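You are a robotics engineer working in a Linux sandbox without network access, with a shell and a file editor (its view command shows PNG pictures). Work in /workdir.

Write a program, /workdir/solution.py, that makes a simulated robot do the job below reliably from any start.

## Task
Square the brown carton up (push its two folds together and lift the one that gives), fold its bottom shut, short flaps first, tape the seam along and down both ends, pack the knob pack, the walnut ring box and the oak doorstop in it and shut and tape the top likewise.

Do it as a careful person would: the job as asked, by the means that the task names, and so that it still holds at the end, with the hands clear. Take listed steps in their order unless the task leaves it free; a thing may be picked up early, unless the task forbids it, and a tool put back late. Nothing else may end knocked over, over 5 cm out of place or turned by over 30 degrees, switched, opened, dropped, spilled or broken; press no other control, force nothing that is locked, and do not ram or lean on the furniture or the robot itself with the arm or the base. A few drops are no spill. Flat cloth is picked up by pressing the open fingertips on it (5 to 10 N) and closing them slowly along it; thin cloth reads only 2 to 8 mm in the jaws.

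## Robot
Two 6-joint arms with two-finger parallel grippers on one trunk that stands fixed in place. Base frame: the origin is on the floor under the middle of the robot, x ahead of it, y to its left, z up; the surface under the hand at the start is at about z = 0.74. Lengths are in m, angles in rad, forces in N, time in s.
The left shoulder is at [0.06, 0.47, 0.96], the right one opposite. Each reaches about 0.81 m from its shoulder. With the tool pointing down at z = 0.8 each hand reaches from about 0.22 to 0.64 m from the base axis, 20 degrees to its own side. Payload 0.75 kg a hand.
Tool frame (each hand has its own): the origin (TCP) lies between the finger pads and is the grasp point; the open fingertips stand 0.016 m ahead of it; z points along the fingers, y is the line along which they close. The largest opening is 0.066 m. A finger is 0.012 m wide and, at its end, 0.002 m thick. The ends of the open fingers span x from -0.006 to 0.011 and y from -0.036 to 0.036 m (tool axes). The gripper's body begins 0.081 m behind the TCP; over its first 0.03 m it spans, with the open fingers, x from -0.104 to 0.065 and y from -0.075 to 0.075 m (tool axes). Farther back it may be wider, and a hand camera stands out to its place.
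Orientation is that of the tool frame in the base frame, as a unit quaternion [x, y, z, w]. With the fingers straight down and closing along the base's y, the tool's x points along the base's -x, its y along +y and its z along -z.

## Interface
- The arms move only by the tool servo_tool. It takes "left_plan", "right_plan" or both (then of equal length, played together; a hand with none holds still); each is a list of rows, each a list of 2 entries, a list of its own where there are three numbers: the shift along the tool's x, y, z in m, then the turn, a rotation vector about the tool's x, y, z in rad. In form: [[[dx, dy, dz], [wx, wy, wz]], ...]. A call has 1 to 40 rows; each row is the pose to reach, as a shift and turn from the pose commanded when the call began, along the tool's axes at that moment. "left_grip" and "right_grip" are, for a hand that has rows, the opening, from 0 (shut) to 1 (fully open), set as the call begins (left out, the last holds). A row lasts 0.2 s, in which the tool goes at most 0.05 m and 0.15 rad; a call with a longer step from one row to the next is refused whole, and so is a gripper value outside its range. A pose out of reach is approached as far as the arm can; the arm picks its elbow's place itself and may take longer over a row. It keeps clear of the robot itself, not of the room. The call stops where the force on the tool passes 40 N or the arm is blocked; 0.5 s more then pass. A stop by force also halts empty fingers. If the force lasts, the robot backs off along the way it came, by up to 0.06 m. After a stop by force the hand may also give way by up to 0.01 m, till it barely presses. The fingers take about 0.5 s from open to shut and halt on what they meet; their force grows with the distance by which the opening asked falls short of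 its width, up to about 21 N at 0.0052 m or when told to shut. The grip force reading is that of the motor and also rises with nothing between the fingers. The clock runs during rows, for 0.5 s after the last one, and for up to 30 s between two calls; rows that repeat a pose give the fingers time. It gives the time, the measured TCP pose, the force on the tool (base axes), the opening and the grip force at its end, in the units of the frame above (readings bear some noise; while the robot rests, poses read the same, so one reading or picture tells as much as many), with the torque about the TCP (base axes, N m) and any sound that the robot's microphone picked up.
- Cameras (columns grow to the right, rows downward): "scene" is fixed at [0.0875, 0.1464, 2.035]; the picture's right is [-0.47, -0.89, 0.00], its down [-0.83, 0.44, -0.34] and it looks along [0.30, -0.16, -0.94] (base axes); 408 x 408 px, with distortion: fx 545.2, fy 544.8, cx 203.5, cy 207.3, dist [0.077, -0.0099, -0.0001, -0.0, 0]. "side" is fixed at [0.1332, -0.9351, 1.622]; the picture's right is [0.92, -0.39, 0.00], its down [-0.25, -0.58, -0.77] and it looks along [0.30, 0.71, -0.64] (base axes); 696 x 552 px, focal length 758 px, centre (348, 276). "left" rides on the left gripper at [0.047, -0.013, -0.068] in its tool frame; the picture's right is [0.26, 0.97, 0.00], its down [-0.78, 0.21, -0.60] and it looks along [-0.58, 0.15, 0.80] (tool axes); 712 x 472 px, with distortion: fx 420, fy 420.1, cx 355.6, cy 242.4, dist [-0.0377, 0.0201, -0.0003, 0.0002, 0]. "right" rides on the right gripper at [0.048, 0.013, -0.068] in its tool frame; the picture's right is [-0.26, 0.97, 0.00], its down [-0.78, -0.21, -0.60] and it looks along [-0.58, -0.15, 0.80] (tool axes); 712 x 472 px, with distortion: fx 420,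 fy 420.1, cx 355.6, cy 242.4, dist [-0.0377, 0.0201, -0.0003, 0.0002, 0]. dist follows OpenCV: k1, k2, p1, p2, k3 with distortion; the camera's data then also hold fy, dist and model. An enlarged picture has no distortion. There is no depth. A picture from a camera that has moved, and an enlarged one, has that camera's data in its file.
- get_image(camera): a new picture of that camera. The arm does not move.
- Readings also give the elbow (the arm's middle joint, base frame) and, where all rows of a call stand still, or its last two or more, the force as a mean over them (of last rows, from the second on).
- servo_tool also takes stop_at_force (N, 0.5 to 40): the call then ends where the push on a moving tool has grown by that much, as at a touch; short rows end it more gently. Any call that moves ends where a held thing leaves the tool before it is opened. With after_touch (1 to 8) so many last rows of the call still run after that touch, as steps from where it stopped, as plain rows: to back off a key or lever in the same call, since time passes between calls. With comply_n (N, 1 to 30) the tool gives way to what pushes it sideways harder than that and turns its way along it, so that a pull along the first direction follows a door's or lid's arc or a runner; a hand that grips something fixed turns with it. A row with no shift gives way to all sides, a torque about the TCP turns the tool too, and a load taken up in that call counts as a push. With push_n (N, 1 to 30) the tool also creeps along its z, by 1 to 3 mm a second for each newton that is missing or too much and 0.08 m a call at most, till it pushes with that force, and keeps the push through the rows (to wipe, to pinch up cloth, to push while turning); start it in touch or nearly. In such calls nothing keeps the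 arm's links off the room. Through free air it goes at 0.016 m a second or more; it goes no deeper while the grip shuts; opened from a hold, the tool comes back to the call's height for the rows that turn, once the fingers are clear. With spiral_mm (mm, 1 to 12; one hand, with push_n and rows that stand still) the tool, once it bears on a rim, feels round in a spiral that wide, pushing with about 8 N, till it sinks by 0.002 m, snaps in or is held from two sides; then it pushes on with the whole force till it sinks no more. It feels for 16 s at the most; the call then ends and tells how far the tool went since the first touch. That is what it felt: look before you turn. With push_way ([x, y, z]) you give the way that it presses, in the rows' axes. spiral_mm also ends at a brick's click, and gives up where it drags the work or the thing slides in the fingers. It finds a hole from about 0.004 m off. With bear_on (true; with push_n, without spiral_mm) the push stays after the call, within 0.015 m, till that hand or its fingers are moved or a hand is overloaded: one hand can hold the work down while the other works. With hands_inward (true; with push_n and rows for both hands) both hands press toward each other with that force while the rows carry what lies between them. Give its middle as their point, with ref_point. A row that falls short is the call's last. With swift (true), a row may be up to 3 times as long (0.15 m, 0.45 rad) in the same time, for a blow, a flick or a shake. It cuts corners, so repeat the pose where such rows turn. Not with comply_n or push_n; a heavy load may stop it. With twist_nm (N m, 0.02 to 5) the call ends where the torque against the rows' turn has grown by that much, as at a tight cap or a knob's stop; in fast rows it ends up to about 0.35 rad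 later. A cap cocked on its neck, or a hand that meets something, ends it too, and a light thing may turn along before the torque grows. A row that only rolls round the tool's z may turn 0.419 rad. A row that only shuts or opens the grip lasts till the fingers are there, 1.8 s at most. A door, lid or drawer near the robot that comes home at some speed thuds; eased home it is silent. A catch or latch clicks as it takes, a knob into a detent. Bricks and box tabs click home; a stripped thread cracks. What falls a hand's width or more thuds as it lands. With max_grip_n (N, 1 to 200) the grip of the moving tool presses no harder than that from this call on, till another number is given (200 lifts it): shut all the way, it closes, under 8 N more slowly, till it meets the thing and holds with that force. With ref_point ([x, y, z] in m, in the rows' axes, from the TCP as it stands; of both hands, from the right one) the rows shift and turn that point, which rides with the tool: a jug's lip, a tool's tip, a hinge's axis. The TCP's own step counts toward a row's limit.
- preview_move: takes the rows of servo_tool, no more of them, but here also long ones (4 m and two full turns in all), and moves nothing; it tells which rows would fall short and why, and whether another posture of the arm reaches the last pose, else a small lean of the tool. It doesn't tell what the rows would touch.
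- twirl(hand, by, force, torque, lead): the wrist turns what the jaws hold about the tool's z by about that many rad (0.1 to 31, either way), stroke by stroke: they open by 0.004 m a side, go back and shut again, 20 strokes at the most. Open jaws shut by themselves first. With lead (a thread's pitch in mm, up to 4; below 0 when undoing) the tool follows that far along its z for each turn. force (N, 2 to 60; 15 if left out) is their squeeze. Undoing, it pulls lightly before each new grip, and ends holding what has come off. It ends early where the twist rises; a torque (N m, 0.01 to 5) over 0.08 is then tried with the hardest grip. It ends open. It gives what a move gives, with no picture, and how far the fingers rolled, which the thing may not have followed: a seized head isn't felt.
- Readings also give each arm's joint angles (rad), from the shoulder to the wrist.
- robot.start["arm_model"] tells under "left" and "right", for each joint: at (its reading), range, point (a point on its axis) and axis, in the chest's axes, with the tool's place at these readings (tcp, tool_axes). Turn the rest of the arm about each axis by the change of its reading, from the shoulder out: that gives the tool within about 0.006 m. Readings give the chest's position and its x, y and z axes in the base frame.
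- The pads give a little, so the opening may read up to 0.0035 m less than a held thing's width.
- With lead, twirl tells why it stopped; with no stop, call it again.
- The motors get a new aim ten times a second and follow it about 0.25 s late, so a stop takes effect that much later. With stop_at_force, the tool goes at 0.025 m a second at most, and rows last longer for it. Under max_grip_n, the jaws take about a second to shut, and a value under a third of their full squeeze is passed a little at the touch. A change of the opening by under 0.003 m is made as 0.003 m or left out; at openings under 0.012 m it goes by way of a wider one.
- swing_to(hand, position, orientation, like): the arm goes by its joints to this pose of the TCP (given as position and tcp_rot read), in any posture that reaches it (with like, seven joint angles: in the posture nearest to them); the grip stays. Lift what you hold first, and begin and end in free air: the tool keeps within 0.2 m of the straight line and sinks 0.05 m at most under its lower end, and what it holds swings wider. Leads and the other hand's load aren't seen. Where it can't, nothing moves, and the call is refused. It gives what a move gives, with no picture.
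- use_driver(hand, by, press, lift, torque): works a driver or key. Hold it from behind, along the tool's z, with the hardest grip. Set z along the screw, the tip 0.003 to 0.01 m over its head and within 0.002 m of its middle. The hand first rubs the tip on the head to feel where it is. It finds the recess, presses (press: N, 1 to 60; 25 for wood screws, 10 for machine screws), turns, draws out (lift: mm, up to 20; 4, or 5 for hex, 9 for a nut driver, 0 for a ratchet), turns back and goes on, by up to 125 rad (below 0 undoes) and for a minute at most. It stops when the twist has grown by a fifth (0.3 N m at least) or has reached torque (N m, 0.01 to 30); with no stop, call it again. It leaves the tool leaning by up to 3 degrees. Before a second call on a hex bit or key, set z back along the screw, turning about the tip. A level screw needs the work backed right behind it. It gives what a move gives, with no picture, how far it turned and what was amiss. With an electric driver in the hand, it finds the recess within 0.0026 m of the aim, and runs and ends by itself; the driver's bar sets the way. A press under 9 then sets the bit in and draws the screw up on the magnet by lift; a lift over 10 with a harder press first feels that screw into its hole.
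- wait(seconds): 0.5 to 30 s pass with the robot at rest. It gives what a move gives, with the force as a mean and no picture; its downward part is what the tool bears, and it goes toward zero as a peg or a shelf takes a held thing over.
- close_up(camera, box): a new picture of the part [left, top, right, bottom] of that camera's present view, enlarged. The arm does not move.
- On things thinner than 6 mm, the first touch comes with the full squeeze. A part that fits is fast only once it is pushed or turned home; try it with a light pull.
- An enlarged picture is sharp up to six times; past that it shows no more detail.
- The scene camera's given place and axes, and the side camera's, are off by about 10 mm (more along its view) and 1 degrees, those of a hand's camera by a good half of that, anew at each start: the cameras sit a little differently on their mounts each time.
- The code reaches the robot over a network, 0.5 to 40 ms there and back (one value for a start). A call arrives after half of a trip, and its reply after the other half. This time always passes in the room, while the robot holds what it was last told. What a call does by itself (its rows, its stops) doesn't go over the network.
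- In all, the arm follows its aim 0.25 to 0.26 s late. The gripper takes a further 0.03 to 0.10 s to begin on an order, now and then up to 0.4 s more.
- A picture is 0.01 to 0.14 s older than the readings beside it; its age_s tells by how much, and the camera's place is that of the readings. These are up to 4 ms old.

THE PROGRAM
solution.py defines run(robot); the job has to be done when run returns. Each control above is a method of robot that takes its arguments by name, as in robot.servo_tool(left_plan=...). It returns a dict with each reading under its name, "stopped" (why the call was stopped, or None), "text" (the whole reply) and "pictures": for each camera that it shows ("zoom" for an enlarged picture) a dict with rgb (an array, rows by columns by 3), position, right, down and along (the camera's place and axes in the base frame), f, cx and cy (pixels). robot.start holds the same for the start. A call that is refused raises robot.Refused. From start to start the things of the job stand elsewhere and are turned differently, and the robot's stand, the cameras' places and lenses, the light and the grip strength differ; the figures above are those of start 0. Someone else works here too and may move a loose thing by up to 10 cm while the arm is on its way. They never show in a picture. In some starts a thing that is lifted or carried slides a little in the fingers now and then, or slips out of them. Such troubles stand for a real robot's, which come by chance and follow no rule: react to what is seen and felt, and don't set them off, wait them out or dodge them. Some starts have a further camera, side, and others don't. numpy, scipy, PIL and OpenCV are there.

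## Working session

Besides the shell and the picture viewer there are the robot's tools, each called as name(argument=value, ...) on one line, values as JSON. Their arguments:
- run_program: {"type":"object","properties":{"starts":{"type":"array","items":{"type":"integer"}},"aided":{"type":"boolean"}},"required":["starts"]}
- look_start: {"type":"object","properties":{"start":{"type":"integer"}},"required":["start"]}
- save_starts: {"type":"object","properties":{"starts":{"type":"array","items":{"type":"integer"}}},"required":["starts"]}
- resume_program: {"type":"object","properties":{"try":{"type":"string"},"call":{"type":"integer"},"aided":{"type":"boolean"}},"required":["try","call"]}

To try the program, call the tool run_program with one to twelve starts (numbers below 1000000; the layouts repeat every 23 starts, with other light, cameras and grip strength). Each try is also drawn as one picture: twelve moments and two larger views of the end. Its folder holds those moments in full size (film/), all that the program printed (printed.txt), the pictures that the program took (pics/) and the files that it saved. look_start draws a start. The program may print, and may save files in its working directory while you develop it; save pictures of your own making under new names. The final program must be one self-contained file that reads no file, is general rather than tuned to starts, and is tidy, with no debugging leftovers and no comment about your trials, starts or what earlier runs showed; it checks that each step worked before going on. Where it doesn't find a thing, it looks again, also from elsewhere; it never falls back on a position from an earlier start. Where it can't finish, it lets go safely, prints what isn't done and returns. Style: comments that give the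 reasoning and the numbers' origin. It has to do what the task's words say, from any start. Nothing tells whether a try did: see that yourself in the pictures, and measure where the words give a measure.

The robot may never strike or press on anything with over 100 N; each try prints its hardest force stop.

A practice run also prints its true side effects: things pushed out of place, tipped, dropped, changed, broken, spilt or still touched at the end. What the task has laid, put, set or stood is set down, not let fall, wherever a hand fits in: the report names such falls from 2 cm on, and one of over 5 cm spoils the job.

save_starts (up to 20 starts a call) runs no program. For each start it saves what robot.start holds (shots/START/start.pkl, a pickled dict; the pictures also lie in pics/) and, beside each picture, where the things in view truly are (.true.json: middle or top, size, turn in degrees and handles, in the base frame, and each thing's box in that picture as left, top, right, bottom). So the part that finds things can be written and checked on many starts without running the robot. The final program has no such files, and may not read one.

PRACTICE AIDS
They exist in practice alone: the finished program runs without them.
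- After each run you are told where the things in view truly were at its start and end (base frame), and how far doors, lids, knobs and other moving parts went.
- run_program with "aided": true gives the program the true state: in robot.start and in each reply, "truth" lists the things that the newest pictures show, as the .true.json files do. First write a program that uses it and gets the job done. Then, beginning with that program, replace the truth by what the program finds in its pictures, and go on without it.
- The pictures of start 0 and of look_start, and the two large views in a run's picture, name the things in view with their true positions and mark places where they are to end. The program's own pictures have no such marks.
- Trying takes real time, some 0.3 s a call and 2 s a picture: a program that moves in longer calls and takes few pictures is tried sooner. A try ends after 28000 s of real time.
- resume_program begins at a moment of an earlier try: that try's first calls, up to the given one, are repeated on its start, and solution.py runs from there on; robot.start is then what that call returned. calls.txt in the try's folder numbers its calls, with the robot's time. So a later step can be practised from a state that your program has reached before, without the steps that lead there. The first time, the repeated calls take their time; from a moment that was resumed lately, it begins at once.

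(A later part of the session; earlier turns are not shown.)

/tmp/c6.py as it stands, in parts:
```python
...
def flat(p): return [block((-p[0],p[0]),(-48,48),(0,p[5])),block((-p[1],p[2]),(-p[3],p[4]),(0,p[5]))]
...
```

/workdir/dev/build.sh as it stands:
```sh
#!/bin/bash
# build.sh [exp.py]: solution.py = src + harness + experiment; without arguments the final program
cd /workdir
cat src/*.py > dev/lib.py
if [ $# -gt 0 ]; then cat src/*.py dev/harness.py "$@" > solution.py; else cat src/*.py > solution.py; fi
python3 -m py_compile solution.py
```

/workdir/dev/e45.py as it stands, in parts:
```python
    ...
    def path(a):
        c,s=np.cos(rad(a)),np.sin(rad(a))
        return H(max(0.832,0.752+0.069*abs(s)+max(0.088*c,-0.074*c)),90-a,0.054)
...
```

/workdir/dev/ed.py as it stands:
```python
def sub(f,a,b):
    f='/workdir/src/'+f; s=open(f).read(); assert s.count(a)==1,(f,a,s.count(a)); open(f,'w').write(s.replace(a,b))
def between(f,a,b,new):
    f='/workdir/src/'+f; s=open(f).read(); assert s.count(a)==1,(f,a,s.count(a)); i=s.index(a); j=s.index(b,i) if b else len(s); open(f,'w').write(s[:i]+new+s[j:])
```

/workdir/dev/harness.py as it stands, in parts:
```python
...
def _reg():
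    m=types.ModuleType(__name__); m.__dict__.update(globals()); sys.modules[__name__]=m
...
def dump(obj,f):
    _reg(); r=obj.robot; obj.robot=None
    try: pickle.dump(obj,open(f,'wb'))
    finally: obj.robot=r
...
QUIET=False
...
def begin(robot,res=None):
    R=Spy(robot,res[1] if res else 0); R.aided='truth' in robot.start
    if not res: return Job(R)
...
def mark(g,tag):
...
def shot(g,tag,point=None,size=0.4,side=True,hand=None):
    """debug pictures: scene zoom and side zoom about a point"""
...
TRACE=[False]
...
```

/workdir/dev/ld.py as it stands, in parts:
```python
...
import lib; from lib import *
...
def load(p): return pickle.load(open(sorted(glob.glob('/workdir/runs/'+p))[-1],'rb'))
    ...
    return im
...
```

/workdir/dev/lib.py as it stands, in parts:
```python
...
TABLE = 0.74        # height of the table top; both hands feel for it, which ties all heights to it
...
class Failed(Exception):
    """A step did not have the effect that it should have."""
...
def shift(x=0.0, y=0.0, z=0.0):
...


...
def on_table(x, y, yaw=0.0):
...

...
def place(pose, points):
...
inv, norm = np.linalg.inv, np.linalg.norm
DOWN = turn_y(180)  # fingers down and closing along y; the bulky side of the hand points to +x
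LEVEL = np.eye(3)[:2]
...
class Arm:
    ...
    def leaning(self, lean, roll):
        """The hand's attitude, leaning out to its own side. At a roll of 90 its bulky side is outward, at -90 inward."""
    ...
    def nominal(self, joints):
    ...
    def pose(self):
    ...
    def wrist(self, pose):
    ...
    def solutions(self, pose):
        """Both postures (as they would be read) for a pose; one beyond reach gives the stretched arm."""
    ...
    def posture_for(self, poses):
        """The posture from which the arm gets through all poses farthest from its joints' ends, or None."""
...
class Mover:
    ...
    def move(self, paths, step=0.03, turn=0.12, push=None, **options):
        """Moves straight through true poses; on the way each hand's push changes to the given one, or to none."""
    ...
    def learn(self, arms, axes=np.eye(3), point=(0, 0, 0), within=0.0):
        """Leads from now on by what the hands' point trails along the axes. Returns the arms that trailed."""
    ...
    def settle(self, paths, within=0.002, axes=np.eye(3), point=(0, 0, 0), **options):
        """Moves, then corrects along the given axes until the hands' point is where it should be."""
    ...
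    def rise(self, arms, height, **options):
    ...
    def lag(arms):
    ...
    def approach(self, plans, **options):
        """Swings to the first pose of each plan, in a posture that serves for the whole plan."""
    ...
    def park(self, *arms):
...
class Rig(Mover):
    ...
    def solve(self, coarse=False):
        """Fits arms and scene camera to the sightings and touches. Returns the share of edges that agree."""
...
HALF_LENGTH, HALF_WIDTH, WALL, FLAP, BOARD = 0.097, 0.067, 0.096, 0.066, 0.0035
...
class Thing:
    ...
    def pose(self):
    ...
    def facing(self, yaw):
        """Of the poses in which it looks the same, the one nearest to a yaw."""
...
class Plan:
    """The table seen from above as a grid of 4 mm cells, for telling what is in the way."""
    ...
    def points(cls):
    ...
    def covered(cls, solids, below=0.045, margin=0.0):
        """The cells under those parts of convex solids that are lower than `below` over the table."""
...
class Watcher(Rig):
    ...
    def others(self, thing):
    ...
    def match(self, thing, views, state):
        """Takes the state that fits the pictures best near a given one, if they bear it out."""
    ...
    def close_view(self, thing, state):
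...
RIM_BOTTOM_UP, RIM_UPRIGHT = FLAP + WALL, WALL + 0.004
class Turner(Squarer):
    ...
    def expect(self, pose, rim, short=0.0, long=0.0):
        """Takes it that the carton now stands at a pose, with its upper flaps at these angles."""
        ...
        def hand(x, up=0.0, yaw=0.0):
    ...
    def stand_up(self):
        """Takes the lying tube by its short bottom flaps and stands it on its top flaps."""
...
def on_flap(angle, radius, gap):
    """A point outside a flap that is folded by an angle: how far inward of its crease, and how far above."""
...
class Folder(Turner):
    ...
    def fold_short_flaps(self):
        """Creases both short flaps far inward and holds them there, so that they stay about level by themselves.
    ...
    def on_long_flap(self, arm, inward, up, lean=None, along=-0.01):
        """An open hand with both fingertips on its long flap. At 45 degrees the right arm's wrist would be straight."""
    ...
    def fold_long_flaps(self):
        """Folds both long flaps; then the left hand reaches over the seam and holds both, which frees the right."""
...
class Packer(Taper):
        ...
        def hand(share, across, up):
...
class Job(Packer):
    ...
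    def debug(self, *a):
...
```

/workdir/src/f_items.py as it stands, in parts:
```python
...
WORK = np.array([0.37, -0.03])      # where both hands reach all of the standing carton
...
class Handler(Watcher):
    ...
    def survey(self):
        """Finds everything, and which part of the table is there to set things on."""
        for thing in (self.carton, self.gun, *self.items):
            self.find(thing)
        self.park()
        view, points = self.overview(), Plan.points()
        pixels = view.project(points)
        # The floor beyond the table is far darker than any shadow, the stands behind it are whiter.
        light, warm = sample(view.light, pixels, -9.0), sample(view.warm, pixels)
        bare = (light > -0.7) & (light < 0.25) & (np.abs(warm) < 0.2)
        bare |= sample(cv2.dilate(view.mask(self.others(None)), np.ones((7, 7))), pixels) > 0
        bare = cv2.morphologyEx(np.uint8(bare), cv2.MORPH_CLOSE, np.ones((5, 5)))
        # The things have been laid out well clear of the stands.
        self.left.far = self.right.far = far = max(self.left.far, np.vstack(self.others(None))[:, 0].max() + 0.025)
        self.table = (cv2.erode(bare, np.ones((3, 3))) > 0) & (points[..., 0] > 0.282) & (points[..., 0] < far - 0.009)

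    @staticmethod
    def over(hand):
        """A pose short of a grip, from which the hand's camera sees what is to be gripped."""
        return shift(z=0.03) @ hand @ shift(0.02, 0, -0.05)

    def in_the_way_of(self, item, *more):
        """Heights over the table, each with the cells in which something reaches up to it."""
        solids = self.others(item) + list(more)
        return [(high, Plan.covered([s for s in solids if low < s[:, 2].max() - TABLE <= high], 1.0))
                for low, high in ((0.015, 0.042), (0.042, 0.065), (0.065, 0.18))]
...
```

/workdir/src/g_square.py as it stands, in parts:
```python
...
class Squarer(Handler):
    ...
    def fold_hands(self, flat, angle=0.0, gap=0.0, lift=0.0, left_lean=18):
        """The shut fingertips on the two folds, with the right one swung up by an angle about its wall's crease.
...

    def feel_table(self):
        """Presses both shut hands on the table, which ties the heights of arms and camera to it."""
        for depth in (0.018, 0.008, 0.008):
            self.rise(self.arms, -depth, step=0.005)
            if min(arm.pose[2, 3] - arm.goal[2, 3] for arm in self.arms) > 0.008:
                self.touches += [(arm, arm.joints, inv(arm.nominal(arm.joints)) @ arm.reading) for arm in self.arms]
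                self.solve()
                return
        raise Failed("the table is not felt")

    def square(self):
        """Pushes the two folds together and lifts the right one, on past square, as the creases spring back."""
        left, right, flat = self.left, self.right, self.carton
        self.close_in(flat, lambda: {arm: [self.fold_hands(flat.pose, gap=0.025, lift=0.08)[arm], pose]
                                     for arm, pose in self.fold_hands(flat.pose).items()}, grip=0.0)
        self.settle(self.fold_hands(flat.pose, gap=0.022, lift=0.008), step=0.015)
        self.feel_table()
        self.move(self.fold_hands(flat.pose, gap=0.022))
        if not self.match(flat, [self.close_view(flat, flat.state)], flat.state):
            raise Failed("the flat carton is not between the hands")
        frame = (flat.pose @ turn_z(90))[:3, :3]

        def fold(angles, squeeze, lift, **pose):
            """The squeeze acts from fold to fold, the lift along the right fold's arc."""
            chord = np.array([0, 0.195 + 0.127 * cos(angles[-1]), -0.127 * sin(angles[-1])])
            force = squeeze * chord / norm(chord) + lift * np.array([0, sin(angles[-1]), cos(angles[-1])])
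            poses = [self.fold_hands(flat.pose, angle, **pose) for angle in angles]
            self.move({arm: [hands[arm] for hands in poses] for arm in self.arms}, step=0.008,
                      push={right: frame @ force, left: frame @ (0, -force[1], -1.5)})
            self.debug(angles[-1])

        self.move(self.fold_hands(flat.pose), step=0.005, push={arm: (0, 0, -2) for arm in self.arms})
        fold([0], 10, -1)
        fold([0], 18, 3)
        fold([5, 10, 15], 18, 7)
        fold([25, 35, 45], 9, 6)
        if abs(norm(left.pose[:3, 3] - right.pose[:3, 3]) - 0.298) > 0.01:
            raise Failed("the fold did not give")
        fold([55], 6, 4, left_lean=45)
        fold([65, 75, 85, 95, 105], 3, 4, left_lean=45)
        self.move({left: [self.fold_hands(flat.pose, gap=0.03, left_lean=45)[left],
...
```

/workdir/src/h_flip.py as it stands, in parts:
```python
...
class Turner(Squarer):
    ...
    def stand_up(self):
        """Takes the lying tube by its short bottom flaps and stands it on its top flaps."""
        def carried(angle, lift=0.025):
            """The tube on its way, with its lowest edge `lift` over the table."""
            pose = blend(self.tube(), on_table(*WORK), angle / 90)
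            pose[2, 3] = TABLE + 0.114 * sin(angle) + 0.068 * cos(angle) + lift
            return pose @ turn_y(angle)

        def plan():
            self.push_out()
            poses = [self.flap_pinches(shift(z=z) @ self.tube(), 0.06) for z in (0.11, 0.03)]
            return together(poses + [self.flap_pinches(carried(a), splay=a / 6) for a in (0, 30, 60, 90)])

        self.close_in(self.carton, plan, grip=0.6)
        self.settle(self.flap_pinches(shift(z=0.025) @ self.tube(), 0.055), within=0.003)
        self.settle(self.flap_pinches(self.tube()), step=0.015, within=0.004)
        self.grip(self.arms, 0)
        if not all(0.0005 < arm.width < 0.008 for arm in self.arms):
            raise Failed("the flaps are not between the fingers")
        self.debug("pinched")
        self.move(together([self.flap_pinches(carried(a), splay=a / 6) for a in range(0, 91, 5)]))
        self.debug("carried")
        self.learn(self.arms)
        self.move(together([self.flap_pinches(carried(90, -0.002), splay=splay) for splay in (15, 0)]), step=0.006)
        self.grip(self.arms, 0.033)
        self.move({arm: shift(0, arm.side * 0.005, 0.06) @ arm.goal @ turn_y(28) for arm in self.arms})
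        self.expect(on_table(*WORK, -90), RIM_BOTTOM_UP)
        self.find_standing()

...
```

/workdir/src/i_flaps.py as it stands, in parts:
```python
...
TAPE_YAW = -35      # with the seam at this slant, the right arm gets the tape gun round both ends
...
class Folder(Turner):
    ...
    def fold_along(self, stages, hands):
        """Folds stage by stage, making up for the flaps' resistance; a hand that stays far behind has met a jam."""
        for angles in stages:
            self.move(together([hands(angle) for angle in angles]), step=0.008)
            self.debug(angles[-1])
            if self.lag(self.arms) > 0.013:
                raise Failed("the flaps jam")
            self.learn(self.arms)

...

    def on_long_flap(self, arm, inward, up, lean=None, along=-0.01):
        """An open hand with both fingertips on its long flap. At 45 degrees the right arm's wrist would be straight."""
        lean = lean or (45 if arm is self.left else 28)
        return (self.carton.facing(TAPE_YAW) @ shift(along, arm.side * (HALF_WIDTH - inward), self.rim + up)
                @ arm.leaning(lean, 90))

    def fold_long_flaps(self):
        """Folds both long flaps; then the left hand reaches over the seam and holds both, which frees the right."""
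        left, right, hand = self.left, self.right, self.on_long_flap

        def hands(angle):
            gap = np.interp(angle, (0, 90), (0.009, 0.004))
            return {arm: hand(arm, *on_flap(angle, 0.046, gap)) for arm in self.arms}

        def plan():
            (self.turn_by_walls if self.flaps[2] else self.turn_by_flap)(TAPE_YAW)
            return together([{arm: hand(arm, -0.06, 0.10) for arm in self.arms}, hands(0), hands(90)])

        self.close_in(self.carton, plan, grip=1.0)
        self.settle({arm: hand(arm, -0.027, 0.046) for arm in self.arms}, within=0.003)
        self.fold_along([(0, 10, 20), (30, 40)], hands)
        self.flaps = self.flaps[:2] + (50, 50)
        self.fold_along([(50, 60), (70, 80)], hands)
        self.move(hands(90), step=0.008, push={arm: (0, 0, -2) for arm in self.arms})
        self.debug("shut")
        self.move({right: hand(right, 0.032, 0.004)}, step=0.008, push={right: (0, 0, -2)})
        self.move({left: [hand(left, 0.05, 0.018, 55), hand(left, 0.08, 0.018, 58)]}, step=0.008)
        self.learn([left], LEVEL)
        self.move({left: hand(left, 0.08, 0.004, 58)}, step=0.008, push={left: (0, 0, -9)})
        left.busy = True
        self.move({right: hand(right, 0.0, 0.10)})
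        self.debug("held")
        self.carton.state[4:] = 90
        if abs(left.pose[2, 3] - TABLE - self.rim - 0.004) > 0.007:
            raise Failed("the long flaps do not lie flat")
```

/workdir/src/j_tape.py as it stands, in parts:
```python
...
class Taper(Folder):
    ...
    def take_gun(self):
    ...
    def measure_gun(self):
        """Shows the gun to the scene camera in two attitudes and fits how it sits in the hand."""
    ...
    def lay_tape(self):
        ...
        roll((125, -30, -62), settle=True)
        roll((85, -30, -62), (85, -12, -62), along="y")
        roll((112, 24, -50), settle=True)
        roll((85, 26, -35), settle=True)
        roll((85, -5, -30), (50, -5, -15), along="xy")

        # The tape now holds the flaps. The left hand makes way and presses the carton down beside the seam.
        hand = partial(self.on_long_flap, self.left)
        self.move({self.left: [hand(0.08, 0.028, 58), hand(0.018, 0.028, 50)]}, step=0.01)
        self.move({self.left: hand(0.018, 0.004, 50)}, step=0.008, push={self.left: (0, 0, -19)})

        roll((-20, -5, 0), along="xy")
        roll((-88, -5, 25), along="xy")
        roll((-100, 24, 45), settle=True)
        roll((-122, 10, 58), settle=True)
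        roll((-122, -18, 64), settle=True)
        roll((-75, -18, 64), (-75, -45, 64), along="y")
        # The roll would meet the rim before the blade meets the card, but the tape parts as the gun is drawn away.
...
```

```bash
cd /workdir; python3 - <<'E'
import sys; sys.path.insert(0,'dev')
from ed import *
between('g_square.py','    def feel_table','    def square','')
between('g_square.py','        self.settle(self.fold_hands(flat.pose, gap=0.022, lift=0.008)','        frame = (flat','''        self.settle(self.fold_hands(flat.pose, gap=0.02, lift=0.015), step=0.015)
        if not self.match(flat, [self.close_view(flat, flat.state)], flat.state):
            raise Failed("the flat carton is not between the hands")
''')
sub('g_square.py','''        self.move(self.fold_hands(flat.pose), step=0.005, push={arm: (0, 0, -2) for arm in self.arms})
''','''        # The tips come down close to the folds, as they would dig in if they slid far over the table.
        self.settle(self.fold_hands(flat.pose, gap=0.007, lift=0.012), axes=LEVEL, step=0.005)
        self.settle(self.fold_hands(flat.pose, gap=0.007, lift=0.004), step=0.004)
        self.move(self.fold_hands(flat.pose, gap=0.007, lift=-0.002), step=0.003)
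''')
sub('f_items.py','''    @staticmethod
    def over(hand):''','''    def feel_table(self, arm):
        """Lowers the shut hand on a bare spot until it stays behind, which ties the heights of arm and camera to the table."""
        spots = Plan.points()[self.table & ~Plan.covered(self.others(None), 1.0, 0.035)]
        spots = (shift(*spot) @ DOWN for spot in spots[np.argsort(norm(spots - (*WORK, TABLE), axis=1))])
        spot = next(spot for spot in spots if norm(arm.wrist(spot)) < arm.REACH - 0.02)
        self.approach({arm: [shift(z=0.1) @ spot, spot]}, grip=0.0)
        self.move({arm: shift(z=0.025) @ spot})
        self.learn([arm])
        self.move({arm: shift(z=0.008) @ spot}, step=0.006)
        while arm.pose[2, 3] - arm.goal[2, 3] < 0.006:
            if arm.goal[2, 3] < TABLE - 0.03:
                raise Failed("the table is not felt")
            self.rise([arm], -0.004)
        self.touches.append((arm, arm.joints, inv(arm.nominal(arm.joints)) @ arm.reading))
        self.debug("felt %.4f" % arm.pose[2, 3])
        self.rise([arm], 0.1)
        self.park(arm)

    @staticmethod
    def over(hand):''')
sub('f_items.py','''(points[..., 0] < far - 0.009)
''','''(points[..., 0] < far - 0.009)
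        for arm in self.arms:
            self.feel_table(arm)
        self.solve()
''')
E
cat > dev/x3.py <<'E'
@guarded
def run(robot):
    global QUIET; QUIET=True; TRACE[0]=True
    g=begin(robot,('076_start13',206)); g.stand_up(); mark(g,'standing'); TRACE[0]=False; g.fold_short_flaps(); mark(g,'short'); g.fold_long_flaps(); mark(g,'long')
E
dev/build.sh dev/x3.py
```

```text
(no output)
```

resume_program(try="076_start13", call=206, aided=true)

```text
start 13: the program ran to its end; ended at 459 s after 26 calls; force stops 0; side effects: none; picture: runs/077_start13/film.png
truly, at the start (base frame, m): brown carton middle [0.39, -0.09, 0.742], turned -90.0 degrees; knob pack middle [0.55, 0.005, 0.756], turned 97.0 degrees; brown carton inside top [0.348, -0.09, 0.808], turned -90.0 degrees; walnut ring box middle [0.393, 0.183, 0.759], turned 20.0 degrees; oak doorstop middle [0.466, 0.117, 0.757], turned 88.0 degrees; brown carton front bottom flap middle [0.309, -0.09, 0.742], turned to 0.0 degrees (shut 90.0, open 0.0); brown carton left bottom flap middle [0.313, -0.06, 0.748], turned to 0.0 degrees (shut 90.0, open 0.0); brown carton back bottom flap middle [0.309, -0.22, 0.75], turned to 0.0 degrees (shut 90.0, open 0.0); brown carton left wall middle [0.39, -0.06, 0.748], turned to 2.0 degrees (shut 90.0, open 0.0); brown carton back wall middle [0.39, -0.22, 0.75], turned to 178.0 degrees (shut 90.0, open 0.0); brown carton left top flap middle [0.467, -0.06, 0.748], turned to 0.0 degrees (shut 90.0, open 0.0); brown carton front top flap middle [0.471, -0.09, 0.742], turned to 0.0 degrees (shut 90.0, open 0.0); brown carton back top flap middle [0.471, -0.22, 0.75], turned to 0.0 degrees (shut 90.0, open 0.0); red tape gun middle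 [0.434, -0.461, 0.769], turned 10.0 degrees; carton leaflet middle [0.719, -0.155, 0.873], turned -90.0 degrees
truly, at the end (base frame, m): brown carton middle [0.311, -0.031, 0.854], turned -90.0 degrees; knob pack middle [0.556, -0.341, 0.756], turned -60.0 degrees; brown carton inside top [0.378, -0.031, 0.896], turned -90.0 degrees; walnut ring box middle [0.566, 0.153, 0.759], turned 1.0 degrees; oak doorstop middle [0.538, 0.222, 0.757], turned -1.0 degrees; brown carton right bottom flap middle [0.378, -0.128, 0.931], turned to 1.1 degrees (shut 90.0, open 0.0); brown carton left bottom flap middle [0.378, 0.065, 0.931], turned to 1.0 degrees (shut 90.0, open 0.0); brown carton right wall middle [0.378, -0.128, 0.854], turned to 89.5 degrees (shut 90.0, open 0.0); brown carton left wall middle [0.378, 0.065, 0.854], turned to 89.5 degrees (shut 90.0, open 0.0); brown carton front bottom flap middle [0.311, -0.031, 0.935], turned to 0.2 degrees (shut 90.0, open 0.0); brown carton back bottom flap middle [0.444, -0.032, 0.935], turned to 1.5 degrees (shut 90.0, open 0.0); brown carton back wall middle [0.445, -0.032, 0.854], turned to 90.5 degrees (shut 90.0, open 0.0); brown carton right top flap middle [0.378, -0.128, 0.777], turned to 0.0 degrees (shut 90.0, open 0.0); brown carton left top flap middle [0.378, 0.065, 0.777], turned to 0.0 degrees (shut 90.0, open 0.0); brown carton front top flap middle [0.311, -0.031, 0.773], turned to 0.7 degrees (shut 90.0, open 0.0); brown carton back top flap middle [0.445, -0.032, 0.773], turned to 0.2 degrees (shut 90.0, open 0.0)
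truly, parts that move: brown carton front bottom flap turns from 90 (shut) to 0 (open) degrees: 0 at the start, 0 to 0.2 on the way, 0.2 at the end; brown carton left bottom flap turns from 90 (shut) to 0 (open) degrees: 0 at the start, -11.1 to 1.1 on the way, 1 at the end; brown carton back bottom flap turns from 90 (shut) to 0 (open) degrees: 0 at the start, 0 to 1.7 on the way, 1.5 at the end; brown carton left wall turns from 90 (shut) to 0 (open) degrees: 2 at the start, 2 to 135 on the way, 89.5 at the end; brown carton back wall turns from 90 (shut) to 0 (open) degrees: 178 at the start, 45 to 178 on the way, 90.5 at the end; brown carton left top flap turns from 90 (shut) to 0 (open) degrees: 0 at the start, 0 to 0 on the way, 0 at the end; brown carton front top flap turns from 90 (shut) to 0 (open) degrees: 0 at the start, 0 to 0.7 on the way, 0.7 at the end; brown carton back top flap turns from 90 (shut) to 0 (open) degrees: 0 at the start, 0 to 0.2 on the way, 0.2 at the end
208 r [333 -701 1341] c[-4 3 7] F[1 -1 0]
210 r [244 11 938] c[1 5 11] F[-4 -8 -2]
212 r [248 20 864] c[3 0 5] F[1 2 2]
213 r [250 15 855] c[3 1 9] F[0 3 1]
214 r [249 13 855] c[4 3 13] F[-1 -1 -1]
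215 r [249 14 858] c[4 5 13] F[-2 -7 -1]
216 r [327 13 860] c[7 3 11] F[-5 -9 0]
217 r [304 11 927] c[0 5 24] F[0 -2 -3]
218 r [176 -567 1024] c[0 -1 2] F[2 0 3]
221 l [318 116 907] c[0 -6 7] F[0 4 0] r [314 -87 907] c[0 5 7] F[0 -3 0]
223 l [321 111 830] c[4 -6 6] F[-2 4 3] r [316 -83 830] c[3 6 6] F[-2 -4 2]
224 l [324 110 829] c[3 -6 7] F[-1 3 2] r [319 -81 828] c[3 6 7] F[-1 -4 2]
225 l [378 108 804] c[4 -5 7] F[-1 4 3] r [373 -82 803] c[4 5 8] F[-1 -4 2]
226 l [381 110 804] c[2 -6 7] F[-1 3 1] r [375 -83 803] c[2 6 8] F[0 -4 1]
227 pinched : 453 11 743 -91 0 W 89.1  | l -2 0 1 w2 | r -1 0 2 w3
228 l [369 73 944] c[1 -6 12] F[-7 8 -2] r [369 -132 946] c[0 6 10] F[-7 -6 -1]
229 carried : 311 -31 873 -89 90 W 89.2 lb-11 rb-11 | l -3 0 6 w3 | r -3 0 4 w3
230 l [370 66 927] c[-3 -6 9] F[-6 8 -1] r [369 -127 927] c[-2 7 6] F[-6 -8 1]
231 l [369 64 926] c[-1 -4 9] F[-7 7 -1] r [367 -124 925] c[0 4 9] F[-7 -5 -1]
line 1744, in run
line 1761, in run
line 1315, in stand_up
line 330, in move
line 229, in follow
<run_path>.Failed: the left arm does not reach [0.368 0.063 0.972]
```

```bash
cd /workdir; sed -i 's/arm.goal @ turn_y(28) for arm/arm.goal @ turn_y(-28) for arm/' src/h_flip.py; sed -i 's/ TRACE\[0\]=True//' dev/x3.py; dev/build.sh dev/x3.py
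```

```text
(no output)
```

resume_program(try="076_start13", call=206, aided=true)

```text
start 13: the program ran to its end; ended at 542 s after 72 calls; force stops 0; side effects: none; picture: runs/078_start13/film.png
truly, at the start (base frame, m): brown carton middle [0.39, -0.09, 0.742], turned -90.0 degrees; knob pack middle [0.55, 0.005, 0.756], turned 97.0 degrees; brown carton inside top [0.348, -0.09, 0.808], turned -90.0 degrees; walnut ring box middle [0.393, 0.183, 0.759], turned 20.0 degrees; oak doorstop middle [0.466, 0.117, 0.757], turned 88.0 degrees; brown carton front bottom flap middle [0.309, -0.09, 0.742], turned to 0.0 degrees (shut 90.0, open 0.0); brown carton left bottom flap middle [0.313, -0.06, 0.748], turned to 0.0 degrees (shut 90.0, open 0.0); brown carton back bottom flap middle [0.309, -0.22, 0.75], turned to 0.0 degrees (shut 90.0, open 0.0); brown carton left wall middle [0.39, -0.06, 0.748], turned to 2.0 degrees (shut 90.0, open 0.0); brown carton back wall middle [0.39, -0.22, 0.75], turned to 178.0 degrees (shut 90.0, open 0.0); brown carton left top flap middle [0.467, -0.06, 0.748], turned to 0.0 degrees (shut 90.0, open 0.0); brown carton front top flap middle [0.471, -0.09, 0.742], turned to 0.0 degrees (shut 90.0, open 0.0); brown carton back top flap middle [0.471, -0.22, 0.75], turned to 0.0 degrees (shut 90.0, open 0.0); red tape gun middle [0.434, -0.461, 0.769], turned 10.0 degrees; carton leaflet middle [0.719, -0.155, 0.873], turned -90.0 degrees
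truly, at the end (base frame, m): brown carton middle [0.326, -0.091, 0.854], turned -36.0 degrees; knob pack middle [0.556, -0.341, 0.756], turned -60.0 degrees; brown carton inside top [0.365, -0.037, 0.896], turned -36.0 degrees; walnut ring box middle [0.566, 0.153, 0.759], turned 1.0 degrees; oak doorstop middle [0.538, 0.222, 0.757], turned -1.0 degrees; red tape gun middle [0.434, -0.461, 0.769], turned 10.0 degrees
truly, parts that move: brown carton front bottom flap turns from 90 (shut) to 0 (open) degrees: 0 at the start, -0.9 to 1.6 on the way, -0.9 at the end; brown carton left bottom flap turns from 90 (shut) to 0 (open) degrees: 0 at the start, -11 to 146.6 on the way, 88.6 at the end; brown carton back bottom flap turns from 90 (shut) to 0 (open) degrees: 0 at the start, 0 to 1.7 on the way, 1.4 at the end; brown carton left wall turns from 90 (shut) to 0 (open) degrees: 2 at the start, 2 to 89.1 on the way, 87 at the end; brown carton back wall turns from 90 (shut) to 0 (open) degrees: 178 at the start, 90.9 to 178 on the way, 93 at the end; brown carton left top flap turns from 90 (shut) to 0 (open) degrees: 0 at the start, 0 to 0 on the way, 0 at the end; brown carton front top flap turns from 90 (shut) to 0 (open) degrees: 0 at the start, -0.2 to 5.4 on the way, 0.1 at the end; brown carton back top flap turns from 90 (shut) to 0 (open) degrees: 0 at the start, -0.5 to 4.4 on the way, 0.7 at the end
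226 pinched : 456 10 743 -92 1 W 89.1  | l -1 0 0 w2 | r -1 2 1 w3
228 carried : 309 -31 875 -89 91 W 88.6 lb-11 rb-12 | l -1 -1 5 w3 | r -3 0 3 w3
== standing 233
240 30 : 318 -31 854 -89 90 W 88.6 lb17 rb15 bt4 | l -5 -9 4 w0 | r -3 12 5 w0
242 60 : 317 -31 854 -89 90 W 88.7 lb56 rb58 | l -3 -4 1 w0 | r -2 2 2 w0
244 90 : 315 -31 854 -89 90 W 88.3 lb82 rb82 | l 1 5 -4 w0 | r 1 -6 -5 w0
246 120 : 309 -31 854 -89 90 W 88.0 lb112 rb113 ft5 | l 8 8 -2 w0 | r 7 -7 0 w0
248 135 : 311 -31 854 -89 90 W 88.0 lb130 rb130 ft3 | l 5 4 0 w0 | r 4 -3 1 w0
250 155 : 313 -31 854 -89 90 W 88.0 lb146 rb141 bt2 | l 3 7 0 w0 | r 3 -8 -3 w0
255 creased : 313 -29 854 -89 90 W None  | l -1 1 3 w0 | r 0 -1 4 w0
== short 255
277 see carton [363 -38] [-35   4  83  85   0   1] 0.79 1.00 | ([0.326, -0.091], -36.0)
line 1744, in run
line 1761, in run
line 1473, in fold_long_flaps
line 903, in close_in
line 397, in approach
<run_path>.Failed: the work is out of reach
```

```bash
cd /workdir/dev; cat > p3.py <<'E'
from ld import *
g=load('078_start13/at_255.pkl')
for rim in (RIM_BOTTOM_UP,RIM_UPRIGHT):
  for C in ((0.363,-0.038),WORK,(0.378,-0.024)):
    g.expect(on_table(*C,-35),rim)
    for arm in g.arms:
        P=[g.on_long_flap(arm,-0.06,0.10),g.on_long_flap(arm,*on_flap(0,.046,.009)),g.on_long_flap(arm,*on_flap(90,.046,.004))]
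        print(rim,arm.name,[round(norm(arm.wrist(p)),3) for p in P],arm.posture_for(P))
        if C is WORK:
            for p in P: print('     ',*arm.solutions(p))
E
python3 p3.py | sed 's/np.float64//g'
```

```text
0.162 left [(0.565), (0.548), (0.543)] [0.542 0.657 0.936 0.788 1.586 1.518]
0.162 right [(0.379), (0.394), (0.428)] None
0.162 left [(0.567), (0.549), (0.543)] [0.522 0.667 0.919 0.787 1.605 1.509]
      [0.522 0.667 0.919 0.787 1.605 1.509] [ 0.522  0.667  0.919 -2.354 -1.637 -1.632]
      [0.618 0.682 1.073 0.799 1.419 1.457] [ 0.618  0.682  1.073 -2.342 -1.45  -1.685]
      [0.721 0.736 1.118 0.824 1.278 1.455] [ 0.721  0.736  1.118 -2.318 -1.309 -1.687]
0.162 right [(0.388), (0.403), (0.438)] None
      [ 0.983 -0.133  1.947 -0.019  0.837 -3.128] [ 0.983 -0.133  1.947  3.123 -0.833  0.013]
      [ 0.98   0.083  1.88  -0.019  0.688 -3.13 ] [ 0.98   0.083  1.88   3.123 -0.683  0.012]
      [ 0.977  0.304  1.718 -0.018  0.628 -3.132] [ 0.977  0.304  1.718  3.124 -0.624  0.01 ]
0.162 left [(0.571), (0.552), (0.545)] [0.505 0.687 0.883 0.787 1.629 1.508]
0.162 right [(0.395), (0.412), (0.447)] None
0.1 left [(0.547), (0.535), (0.535)] [0.542 0.689 1.088 0.792 1.457 1.389]
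0.1 right [(0.345), (0.37), (0.413)] None
0.1 left [(0.549), (0.536), (0.535)] [0.522 0.697 1.073 0.789 1.475 1.38 ]
      [0.522 0.697 1.073 0.789 1.475 1.38 ] [ 0.522  0.697  1.073 -2.352 -1.506 -1.762]
      [0.618 0.749 1.165 0.821 1.309 1.34 ] [ 0.618  0.749  1.165 -2.32  -1.34  -1.801]
      [0.721 0.823 1.173 0.859 1.182 1.343] [ 0.721  0.823  1.173 -2.282 -1.214 -1.798]
0.1 right [(0.354), (0.38), (0.423)] None
      [ 0.983 -0.061  2.087 -0.023  0.625 -3.123] [ 0.983 -0.061  2.087  3.119 -0.62   0.019]
      [ 0.98   0.181  1.981 -0.024  0.489 -3.123] [ 0.98   0.181  1.981  3.117 -0.485  0.018]
      [ 0.977  0.409  1.789 -0.023  0.453 -3.126] [ 0.977  0.409  1.789  3.119 -0.448  0.015]
0.1 left [(0.553), (0.539), (0.537)] [0.505 0.714 1.042 0.786 1.497 1.377]
0.1 right [(0.363), (0.389), (0.433)] None
```

```bash
cd /workdir; python3 - <<'E'
import sys; sys.path.insert(0,'dev')
from ed import *
between('i_flaps.py','    def on_long_flap','    def fold_long_flaps','''    def on_long_flap(self, arm, inward, up, lean=None):
        """An open hand with both fingertips on its long flap.

        The right arm comes square to the seam, so it has to lean less, and the other way up, to stay within its wrist's range.
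        """
        attitude = arm.leaning(lean or 45, 90) if arm is self.left else arm.leaning(28, -90)
        return (self.carton.facing(TAPE_YAW) @ shift(-0.01, arm.side * (HALF_WIDTH - inward), self.rim + up)
                @ attitude @ shift(x=-0.0035))

''')
sub('i_flaps.py','''            gap = np.interp(angle, (0, 90), (0.009, 0.004))
            return {arm: hand(arm, *on_flap(angle, 0.046, gap)) for arm in self.arms}''','''            return {arm: hand(arm, *on_flap(angle, 0.046, 0.005)) for arm in self.arms}''')
sub('i_flaps.py','[hand(left, 0.05, 0.018, 55), hand(left, 0.08, 0.018, 58)]','[hand(left, 0.05, 0.021, 55), hand(left, 0.082, 0.021, 58)]')
sub('i_flaps.py','hand(left, 0.08, 0.004, 58)','hand(left, 0.082, 0.006, 58)')
sub('i_flaps.py','self.rim - 0.004) > 0.007','self.rim - 0.004) > 0.007')
sub('j_tape.py','[hand(0.08, 0.028, 58), hand(0.018, 0.028, 50)]','[hand(0.082, 0.031, 58), hand(0.02, 0.031, 50)]')
sub('j_tape.py','hand(0.018, 0.004, 50)','hand(0.02, 0.006, 50)')
E
cat > dev/x3.py <<'E'
@guarded
def run(robot):
    global QUIET; QUIET=True
    g=begin(robot,('078_start13',255)); g.fold_long_flaps(); mark(g,'long'); shot(g,'held')
    g.take_gun(); mark(g,'gun'); shot(g,'gun',place(g.right.pose,(0,0,0)),0.5)
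    g.debug=lambda *a: pickle.dump(a,open('gun.pkl','wb')); _reg()
    g.measure_gun(); del g.debug; mark(g,'measured')
E
dev/build.sh dev/x3.py
```

```text
(no output)
```

resume_program(try="078_start13", call=255, aided=true)

```text
start 13: the program ran to its end; ended at 552 s after 26 calls; force stops 0; side effects: parcel back bottom is still touched; parcel front bottom is still touched; picture: runs/079_start13/film.png
truly, at the start (base frame, m): brown carton middle [0.39, -0.09, 0.742], turned -90.0 degrees; knob pack middle [0.55, 0.005, 0.756], turned 97.0 degrees; brown carton inside top [0.348, -0.09, 0.808], turned -90.0 degrees; walnut ring box middle [0.393, 0.183, 0.759], turned 20.0 degrees; oak doorstop middle [0.466, 0.117, 0.757], turned 88.0 degrees; brown carton front bottom flap middle [0.309, -0.09, 0.742], turned to 0.0 degrees (shut 90.0, open 0.0); brown carton left bottom flap middle [0.313, -0.06, 0.748], turned to 0.0 degrees (shut 90.0, open 0.0); brown carton back bottom flap middle [0.309, -0.22, 0.75], turned to 0.0 degrees (shut 90.0, open 0.0); brown carton left wall middle [0.39, -0.06, 0.748], turned to 2.0 degrees (shut 90.0, open 0.0); brown carton back wall middle [0.39, -0.22, 0.75], turned to 178.0 degrees (shut 90.0, open 0.0); brown carton left top flap middle [0.467, -0.06, 0.748], turned to 0.0 degrees (shut 90.0, open 0.0); brown carton front top flap middle [0.471, -0.09, 0.742], turned to 0.0 degrees (shut 90.0, open 0.0); brown carton back top flap middle [0.471, -0.22, 0.75], turned to 0.0 degrees (shut 90.0, open 0.0); red tape gun middle [0.434, -0.461, 0.769], turned 10.0 degrees; carton leaflet middle [0.719, -0.155, 0.873], turned -90.0 degrees
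truly, at the end (base frame, m): brown carton middle [0.337, -0.079, 0.854], turned -36.0 degrees; knob pack middle [0.556, -0.341, 0.756], turned -60.0 degrees; brown carton inside top [0.376, -0.025, 0.896], turned -36.0 degrees; walnut ring box middle [0.566, 0.153, 0.759], turned 1.0 degrees; oak doorstop middle [0.538, 0.222, 0.757], turned -1.0 degrees; brown carton back bottom flap middle [0.417, 0.021, 0.935], turned to 8.9 degrees (shut 90.0, open 0.0); brown carton front bottom flap middle [0.34, -0.074, 0.935], turned to 10.0 degrees (shut 90.0, open 0.0); brown carton back wall middle [0.42, 0.026, 0.854], turned to 93.0 degrees (shut 90.0, open 0.0); brown carton left bottom flap middle [0.326, 0.01, 0.899], turned to 88.6 degrees (shut 90.0, open 0.0); brown carton right bottom flap middle [0.431, -0.063, 0.899], turned to 88.6 degrees (shut 90.0, open 0.0); brown carton left wall middle [0.3, 0.03, 0.854], turned to 87.0 degrees (shut 90.0, open 0.0); brown carton right wall middle [0.457, -0.083, 0.854], turned to 87.0 degrees (shut 90.0, open 0.0); brown carton back top flap middle [0.42, 0.025, 0.773], turned to 1.5 degrees (shut 90.0, open 0.0); brown carton front top flap middle [0.337, -0.079, 0.773], turned to -0.5 degrees (shut 90.0, open 0.0); brown carton left top flap middle [0.3, 0.03, 0.777], turned to 0.0 degrees (shut 90.0, open 0.0); brown carton right top flap middle [0.457, -0.084, 0.777], turned to 0.0 degrees (shut 90.0, open 0.0)
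truly, parts that move: brown carton front bottom flap turns from 90 (shut) to 0 (open) degrees: 0 at the start, 0 to 10 on the way, 10 at the end; brown carton left bottom flap turns from 90 (shut) to 0 (open) degrees: 0 at the start, -11 to 146.6 on the way, 88.6 at the end; brown carton back bottom flap turns from 90 (shut) to 0 (open) degrees: 0 at the start, 0 to 8.9 on the way, 8.9 at the end; brown carton left wall turns from 90 (shut) to 0 (open) degrees: 2 at the start, 2 to 89.1 on the way, 87 at the end; brown carton back wall turns from 90 (shut) to 0 (open) degrees: 178 at the start, 90.9 to 178 on the way, 93 at the end; brown carton left top flap turns from 90 (shut) to 0 (open) degrees: 0 at the start, 0 to 0 on the way, 0 at the end; brown carton front top flap turns from 90 (shut) to 0 (open) degrees: 0 at the start, -0.5 to 1.4 on the way, -0.5 at the end; brown carton back top flap turns from 90 (shut) to 0 (open) degrees: 0 at the start, -0.5 to 4.4 on the way, 1.5 at the end
280 20 : 337 -79 854 -36 90 W 87.0 bb9 fb10 lb89 rb89 | l -13 -11 3 w66 | r 5 1 4 w66
line 1746, in run
line 1763, in run
line 1477, in fold_long_flaps
line 1424, in fold_along
<run_path>.Failed: the flaps jam
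```

```bash
cd /workdir; python3 - <<'E'
import sys; sys.path.insert(0,'dev')
from ed import *
sub('i_flaps.py','if self.lag(self.arms) > 0.013:','if self.lag(self.arms) > 0.021:')
sub('i_flaps.py','self.fold_along([(0, 10, 20), (30, 40)], hands)','self.fold_along([(0, 8, 16), (25, 35, 45)], hands)')
sub('i_flaps.py','self.fold_along([(50, 60), (70, 80)], hands)','self.fold_along([(55, 65), (73, 80)], hands)')
E
dev/build.sh dev/x3.py
```

```text
(no output)
```

resume_program(try="078_start13", call=255, aided=true)

```text
start 13: the program ran to its end; ended at 553 s after 28 calls; force stops 0; side effects: parcel back bottom is still touched; parcel front bottom is still touched; picture: runs/080_start13/film.png
truly, at the start (base frame, m): brown carton middle [0.39, -0.09, 0.742], turned -90.0 degrees; knob pack middle [0.55, 0.005, 0.756], turned 97.0 degrees; brown carton inside top [0.348, -0.09, 0.808], turned -90.0 degrees; walnut ring box middle [0.393, 0.183, 0.759], turned 20.0 degrees; oak doorstop middle [0.466, 0.117, 0.757], turned 88.0 degrees; brown carton front bottom flap middle [0.309, -0.09, 0.742], turned to 0.0 degrees (shut 90.0, open 0.0); brown carton left bottom flap middle [0.313, -0.06, 0.748], turned to 0.0 degrees (shut 90.0, open 0.0); brown carton back bottom flap middle [0.309, -0.22, 0.75], turned to 0.0 degrees (shut 90.0, open 0.0); brown carton left wall middle [0.39, -0.06, 0.748], turned to 2.0 degrees (shut 90.0, open 0.0); brown carton back wall middle [0.39, -0.22, 0.75], turned to 178.0 degrees (shut 90.0, open 0.0); brown carton left top flap middle [0.467, -0.06, 0.748], turned to 0.0 degrees (shut 90.0, open 0.0); brown carton front top flap middle [0.471, -0.09, 0.742], turned to 0.0 degrees (shut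 90.0, open 0.0); brown carton back top flap middle [0.471, -0.22, 0.75], turned to 0.0 degrees (shut 90.0, open 0.0); red tape gun middle [0.434, -0.461, 0.769], turned 10.0 degrees; carton leaflet middle [0.719, -0.155, 0.873], turned -90.0 degrees
truly, at the end (base frame, m): brown carton middle [0.335, -0.081, 0.854], turned -36.0 degrees; knob pack middle [0.556, -0.341, 0.756], turned -60.0 degrees; brown carton inside top [0.374, -0.026, 0.896], turned -36.0 degrees; walnut ring box middle [0.566, 0.153, 0.759], turned 1.0 degrees; oak doorstop middle [0.538, 0.222, 0.757], turned -1.0 degrees; brown carton back bottom flap middle [0.41, 0.012, 0.932], turned to 26.6 degrees (shut 90.0, open 0.0); brown carton front bottom flap middle [0.347, -0.064, 0.928], turned to 39.4 degrees (shut 90.0, open 0.0); brown carton left bottom flap middle [0.324, 0.008, 0.899], turned to 88.6 degrees (shut 90.0, open 0.0); brown carton back wall middle [0.419, 0.024, 0.854], turned to 93.0 degrees (shut 90.0, open 0.0); brown carton right bottom flap middle [0.429, -0.064, 0.899], turned to 88.6 degrees (shut 90.0, open 0.0); brown carton left wall middle [0.298, 0.028, 0.854], turned to 87.0 degrees (shut 90.0, open 0.0); brown carton back top flap middle [0.419, 0.024, 0.773], turned to 0.0 degrees (shut 90.0, open 0.0); brown carton front top flap middle [0.336, -0.08, 0.773], turned to 1.6 degrees (shut 90.0, open 0.0); brown carton left top flap middle [0.298, 0.029, 0.777], turned to 0.0 degrees (shut 90.0, open 0.0); brown carton right top flap middle [0.455, -0.085, 0.777], turned to 0.0 degrees (shut 90.0, open 0.0); carton leaflet middle [0.719, -0.155, 0.873], turned -90.0 degrees
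truly, parts that move: brown carton front bottom flap turns from 90 (shut) to 0 (open) degrees: 0 at the start, 0 to 39.4 on the way, 39.4 at the end; brown carton left bottom flap turns from 90 (shut) to 0 (open) degrees: 0 at the start, 0 to 88.7 on the way, 88.6 at the end; brown carton back bottom flap turns from 90 (shut) to 0 (open) degrees: 0 at the start, 0 to 26.6 on the way, 26.6 at the end; brown carton left wall turns from 90 (shut) to 0 (open) degrees: 2 at the start, 2 to 87.8 on the way, 87 at the end; brown carton back wall turns from 90 (shut) to 0 (open) degrees: 178 at the start, 92.2 to 178 on the way, 93 at the end; brown carton left top flap turns from 90 (shut) to 0 (open) degrees: 0 at the start, 0 to 0 on the way, 0 at the end; brown carton front top flap turns from 90 (shut) to 0 (open) degrees: 0 at the start, -0.3 to 1.6 on the way, 1.6 at the end; brown carton back top flap turns from 90 (shut) to 0 (open) degrees: 0 at the start, 0 to 1.6 on the way, 0 at the end
280 16 : 335 -79 854 -36 90 W 87.0 bb7 fb8 lb89 rb89 | l -11 -9 2 w66 | r 3 2 4 w66
282 45 : 335 -81 854 -36 90 W 87.0 bb27 fb39 lb89 rb89 | l -18 -12 1 w66 | r 3 -1 -1 w66
line 1746, in run
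line 1763, in run
line 1477, in fold_long_flaps
line 1424, in fold_along
<run_path>.Failed: the flaps jam
```

```bash
cd /workdir; sed -i 's/if self.lag(self.arms) > 0.021:/if self.lag(self.arms) > 0.03:/' src/i_flaps.py; sed -i 's/g.fold_long_flaps(); mark/g.turn_by_flap(TAPE_YAW); mark(g,"turned"); TRACE[0]=True; g.fold_long_flaps(); TRACE[0]=False; mark/' dev/x3.py; dev/build.sh dev/x3.py
```

```text
(no output)
```

resume_program(try="078_start13", call=255, aided=true)

```text
start 13: the program ran to its end; ended at 597 s after 55 calls; force stops 0; side effects: parcel back bottom is still touched; parcel front bottom is still touched; parcel gun is still touched; picture: runs/081_start13/film.png
truly, at the start (base frame, m): brown carton middle [0.39, -0.09, 0.742], turned -90.0 degrees; knob pack middle [0.55, 0.005, 0.756], turned 97.0 degrees; brown carton inside top [0.348, -0.09, 0.808], turned -90.0 degrees; walnut ring box middle [0.393, 0.183, 0.759], turned 20.0 degrees; oak doorstop middle [0.466, 0.117, 0.757], turned 88.0 degrees; brown carton front bottom flap middle [0.309, -0.09, 0.742], turned to 0.0 degrees (shut 90.0, open 0.0); brown carton left bottom flap middle [0.313, -0.06, 0.748], turned to 0.0 degrees (shut 90.0, open 0.0); brown carton back bottom flap middle [0.309, -0.22, 0.75], turned to 0.0 degrees (shut 90.0, open 0.0); brown carton left wall middle [0.39, -0.06, 0.748], turned to 2.0 degrees (shut 90.0, open 0.0); brown carton back wall middle [0.39, -0.22, 0.75], turned to 178.0 degrees (shut 90.0, open 0.0); brown carton left top flap middle [0.467, -0.06, 0.748], turned to 0.0 degrees (shut 90.0, open 0.0); brown carton front top flap middle [0.471, -0.09, 0.742], turned to 0.0 degrees (shut 90.0, open 0.0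); brown carton back top flap middle [0.471, -0.22, 0.75], turned to 0.0 degrees (shut 90.0, open 0.0); red tape gun middle [0.434, -0.461, 0.769], turned 10.0 degrees; carton leaflet middle [0.719, -0.155, 0.873], turned -90.0 degrees
truly, at the end (base frame, m): brown carton middle [0.313, -0.109, 0.853], turned -35.0 degrees; knob pack middle [0.556, -0.341, 0.756], turned -60.0 degrees; brown carton inside top [0.351, -0.055, 0.896], turned -35.0 degrees; walnut ring box middle [0.566, 0.153, 0.759], turned 1.0 degrees; oak doorstop middle [0.538, 0.222, 0.757], turned -1.0 degrees; brown carton back bottom flap middle [0.37, -0.027, 0.902], turned to 90.5 degrees (shut 90.0, open 0.0); brown carton front bottom flap middle [0.332, -0.083, 0.906], turned to 82.9 degrees (shut 90.0, open 0.0); brown carton left bottom flap middle [0.299, -0.018, 0.897], turned to 91.9 degrees (shut 90.0, open 0.0); brown carton right bottom flap middle [0.403, -0.091, 0.897], turned to 91.5 degrees (shut 90.0, open 0.0); brown carton back wall middle [0.389, 0.001, 0.854], turned to 89.6 degrees (shut 90.0, open 0.0); red tape gun middle [0.605, -0.188, 0.958], turned 128.0 degrees; brown carton left wall middle [0.272, 0.002, 0.854], turned to 90.4 degrees (shut 90.0, open 0.0); brown carton front top flap middle [0.316, -0.105, 0.772], turned to 9.1 degrees (shut 90.0, open 0.0); brown carton left top flap middle [0.272, 0.002, 0.776], turned to 0.0 degrees (shut 90.0, open 0.0); carton leaflet middle [0.719, -0.155, 0.873], turned -90.0 degrees; drawer back middle [0.905, -0.035, 0.808], turned 180.0 degrees
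truly, parts that move: brown carton front bottom flap turns from 90 (shut) to 0 (open) degrees: 0 at the start, 0 to 90.5 on the way, 82.9 at the end; brown carton left bottom flap turns from 90 (shut) to 0 (open) degrees: 0 at the start, 0 to 91.9 on the way, 91.9 at the end; brown carton back bottom flap turns from 90 (shut) to 0 (open) degrees: 0 at the start, 0 to 90.5 on the way, 90.5 at the end; brown carton left wall turns from 90 (shut) to 0 (open) degrees: 2 at the start, 2 to 90.8 on the way, 90.4 at the end; brown carton back wall turns from 90 (shut) to 0 (open) degrees: 178 at the start, 89.2 to 178 on the way, 89.6 at the end; brown carton left top flap turns from 90 (shut) to 0 (open) degrees: 0 at the start, 0 to 0 on the way, 0 at the end; brown carton front top flap turns from 90 (shut) to 0 (open) degrees: 0 at the start, -0.2 to 13 on the way, 9.1 at the end; brown carton back top flap turns from 90 (shut) to 0 (open) degrees: 0 at the start, -1.7 to 1.5 on the way, -1.1 at the end
== turned 275
277 l [433 83 988] c[2 -3 11] F[-6 4 -1] r [285 -131 993] c[2 5 11] F[-2 -4 -2]
279 l [419 54 948] c[-1 -4 8] F[1 -1 2] r [304 -100 949] c[5 5 10] F[-2 -4 0]
280 l [418 53 945] c[-3 -4 9] F[2 -1 2] r [306 -99 950] c[6 4 10] F[-4 -3 -1]
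281 l [408 33 942] c[-12 -12 12] F[3 2 1] r [325 -72 946] c[7 6 13] F[-6 -8 0]
282 16 : 334 -81 854 -36 90 W 87.0 bb8 fb9 lb89 rb89 | l -11 -9 3 w66 | r 3 1 4 w66
283 l [400 18 934] c[-27 -22 13] F[9 3 2] r [338 -54 940] c[9 6 13] F[-7 -10  1]
284 45 : 333 -84 854 -35 90 W 87.0 bb28 fb40 lb89 rb89 ft3 | l -16 -11 1 w66 | r 2 0 0 w66
285 l [381 -2 927] c[-28 -20  9] F[8 4 6] r [345 -44 929] c[10 5 11] F[-7 -8 3]
286 65 : 323 -95 854 -35 90 W 88.0 bb47 fb67 lb89 rb89 ft4 | l -3 1 -3 w66 | r 1 -1 -1 w66
287 l [372 -10 917] c[-25 -16  5] F[9 1 6] r [350 -39 920] c[9 2 9] F[-5 -5 3]
288 80 : 320 -99 853 -35 90 W 89.1 bb68 fb79 lb89 rb89 ft8 | l 3 4 -5 w66 | r -1 -2 -3 w66
289 l [372 -10 912] c[-23 -12 -6] F[8 2 11] r [351 -38 911] c[6 -1 3] F[-3 -3 6]
290 shut : 321 -98 854 -35 90 W 89.2 bb78 fb87 lb90 rb89 ft7 | l 2 3 -7 w66 | r -1 -2 -2 w66
291 r [346 -46 907] c[3 -4 5] F[2 6 5]
292 l [344 -39 920] c[-17 -13  5] F[3 6 4]
293 l [348 -43 917] c[-15 -2 -26] F[0 7 20]
294 r [328 -77 991] c[4 3 21] F[-1 0 -3]
295 held : 313 -109 853 -35 90 W 90.4 bb90 fb83 lb92 rb92 ft9 | l 11 9 0 w66 | r -5 0 12 w66
== long 295
== gun 304
== measured 309
```

```bash
cd /workdir; python3 dev/sees.py 081* 3 520 shot* see_29[6-9]* see_30*; ls runs/081*/pics | tail -8
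```

```text
1
350_zoom.json
350_zoom.png
353_zoom.json
353_zoom.png
355_zoom.json
355_zoom.png
356_zoom.json
356_zoom.png
```

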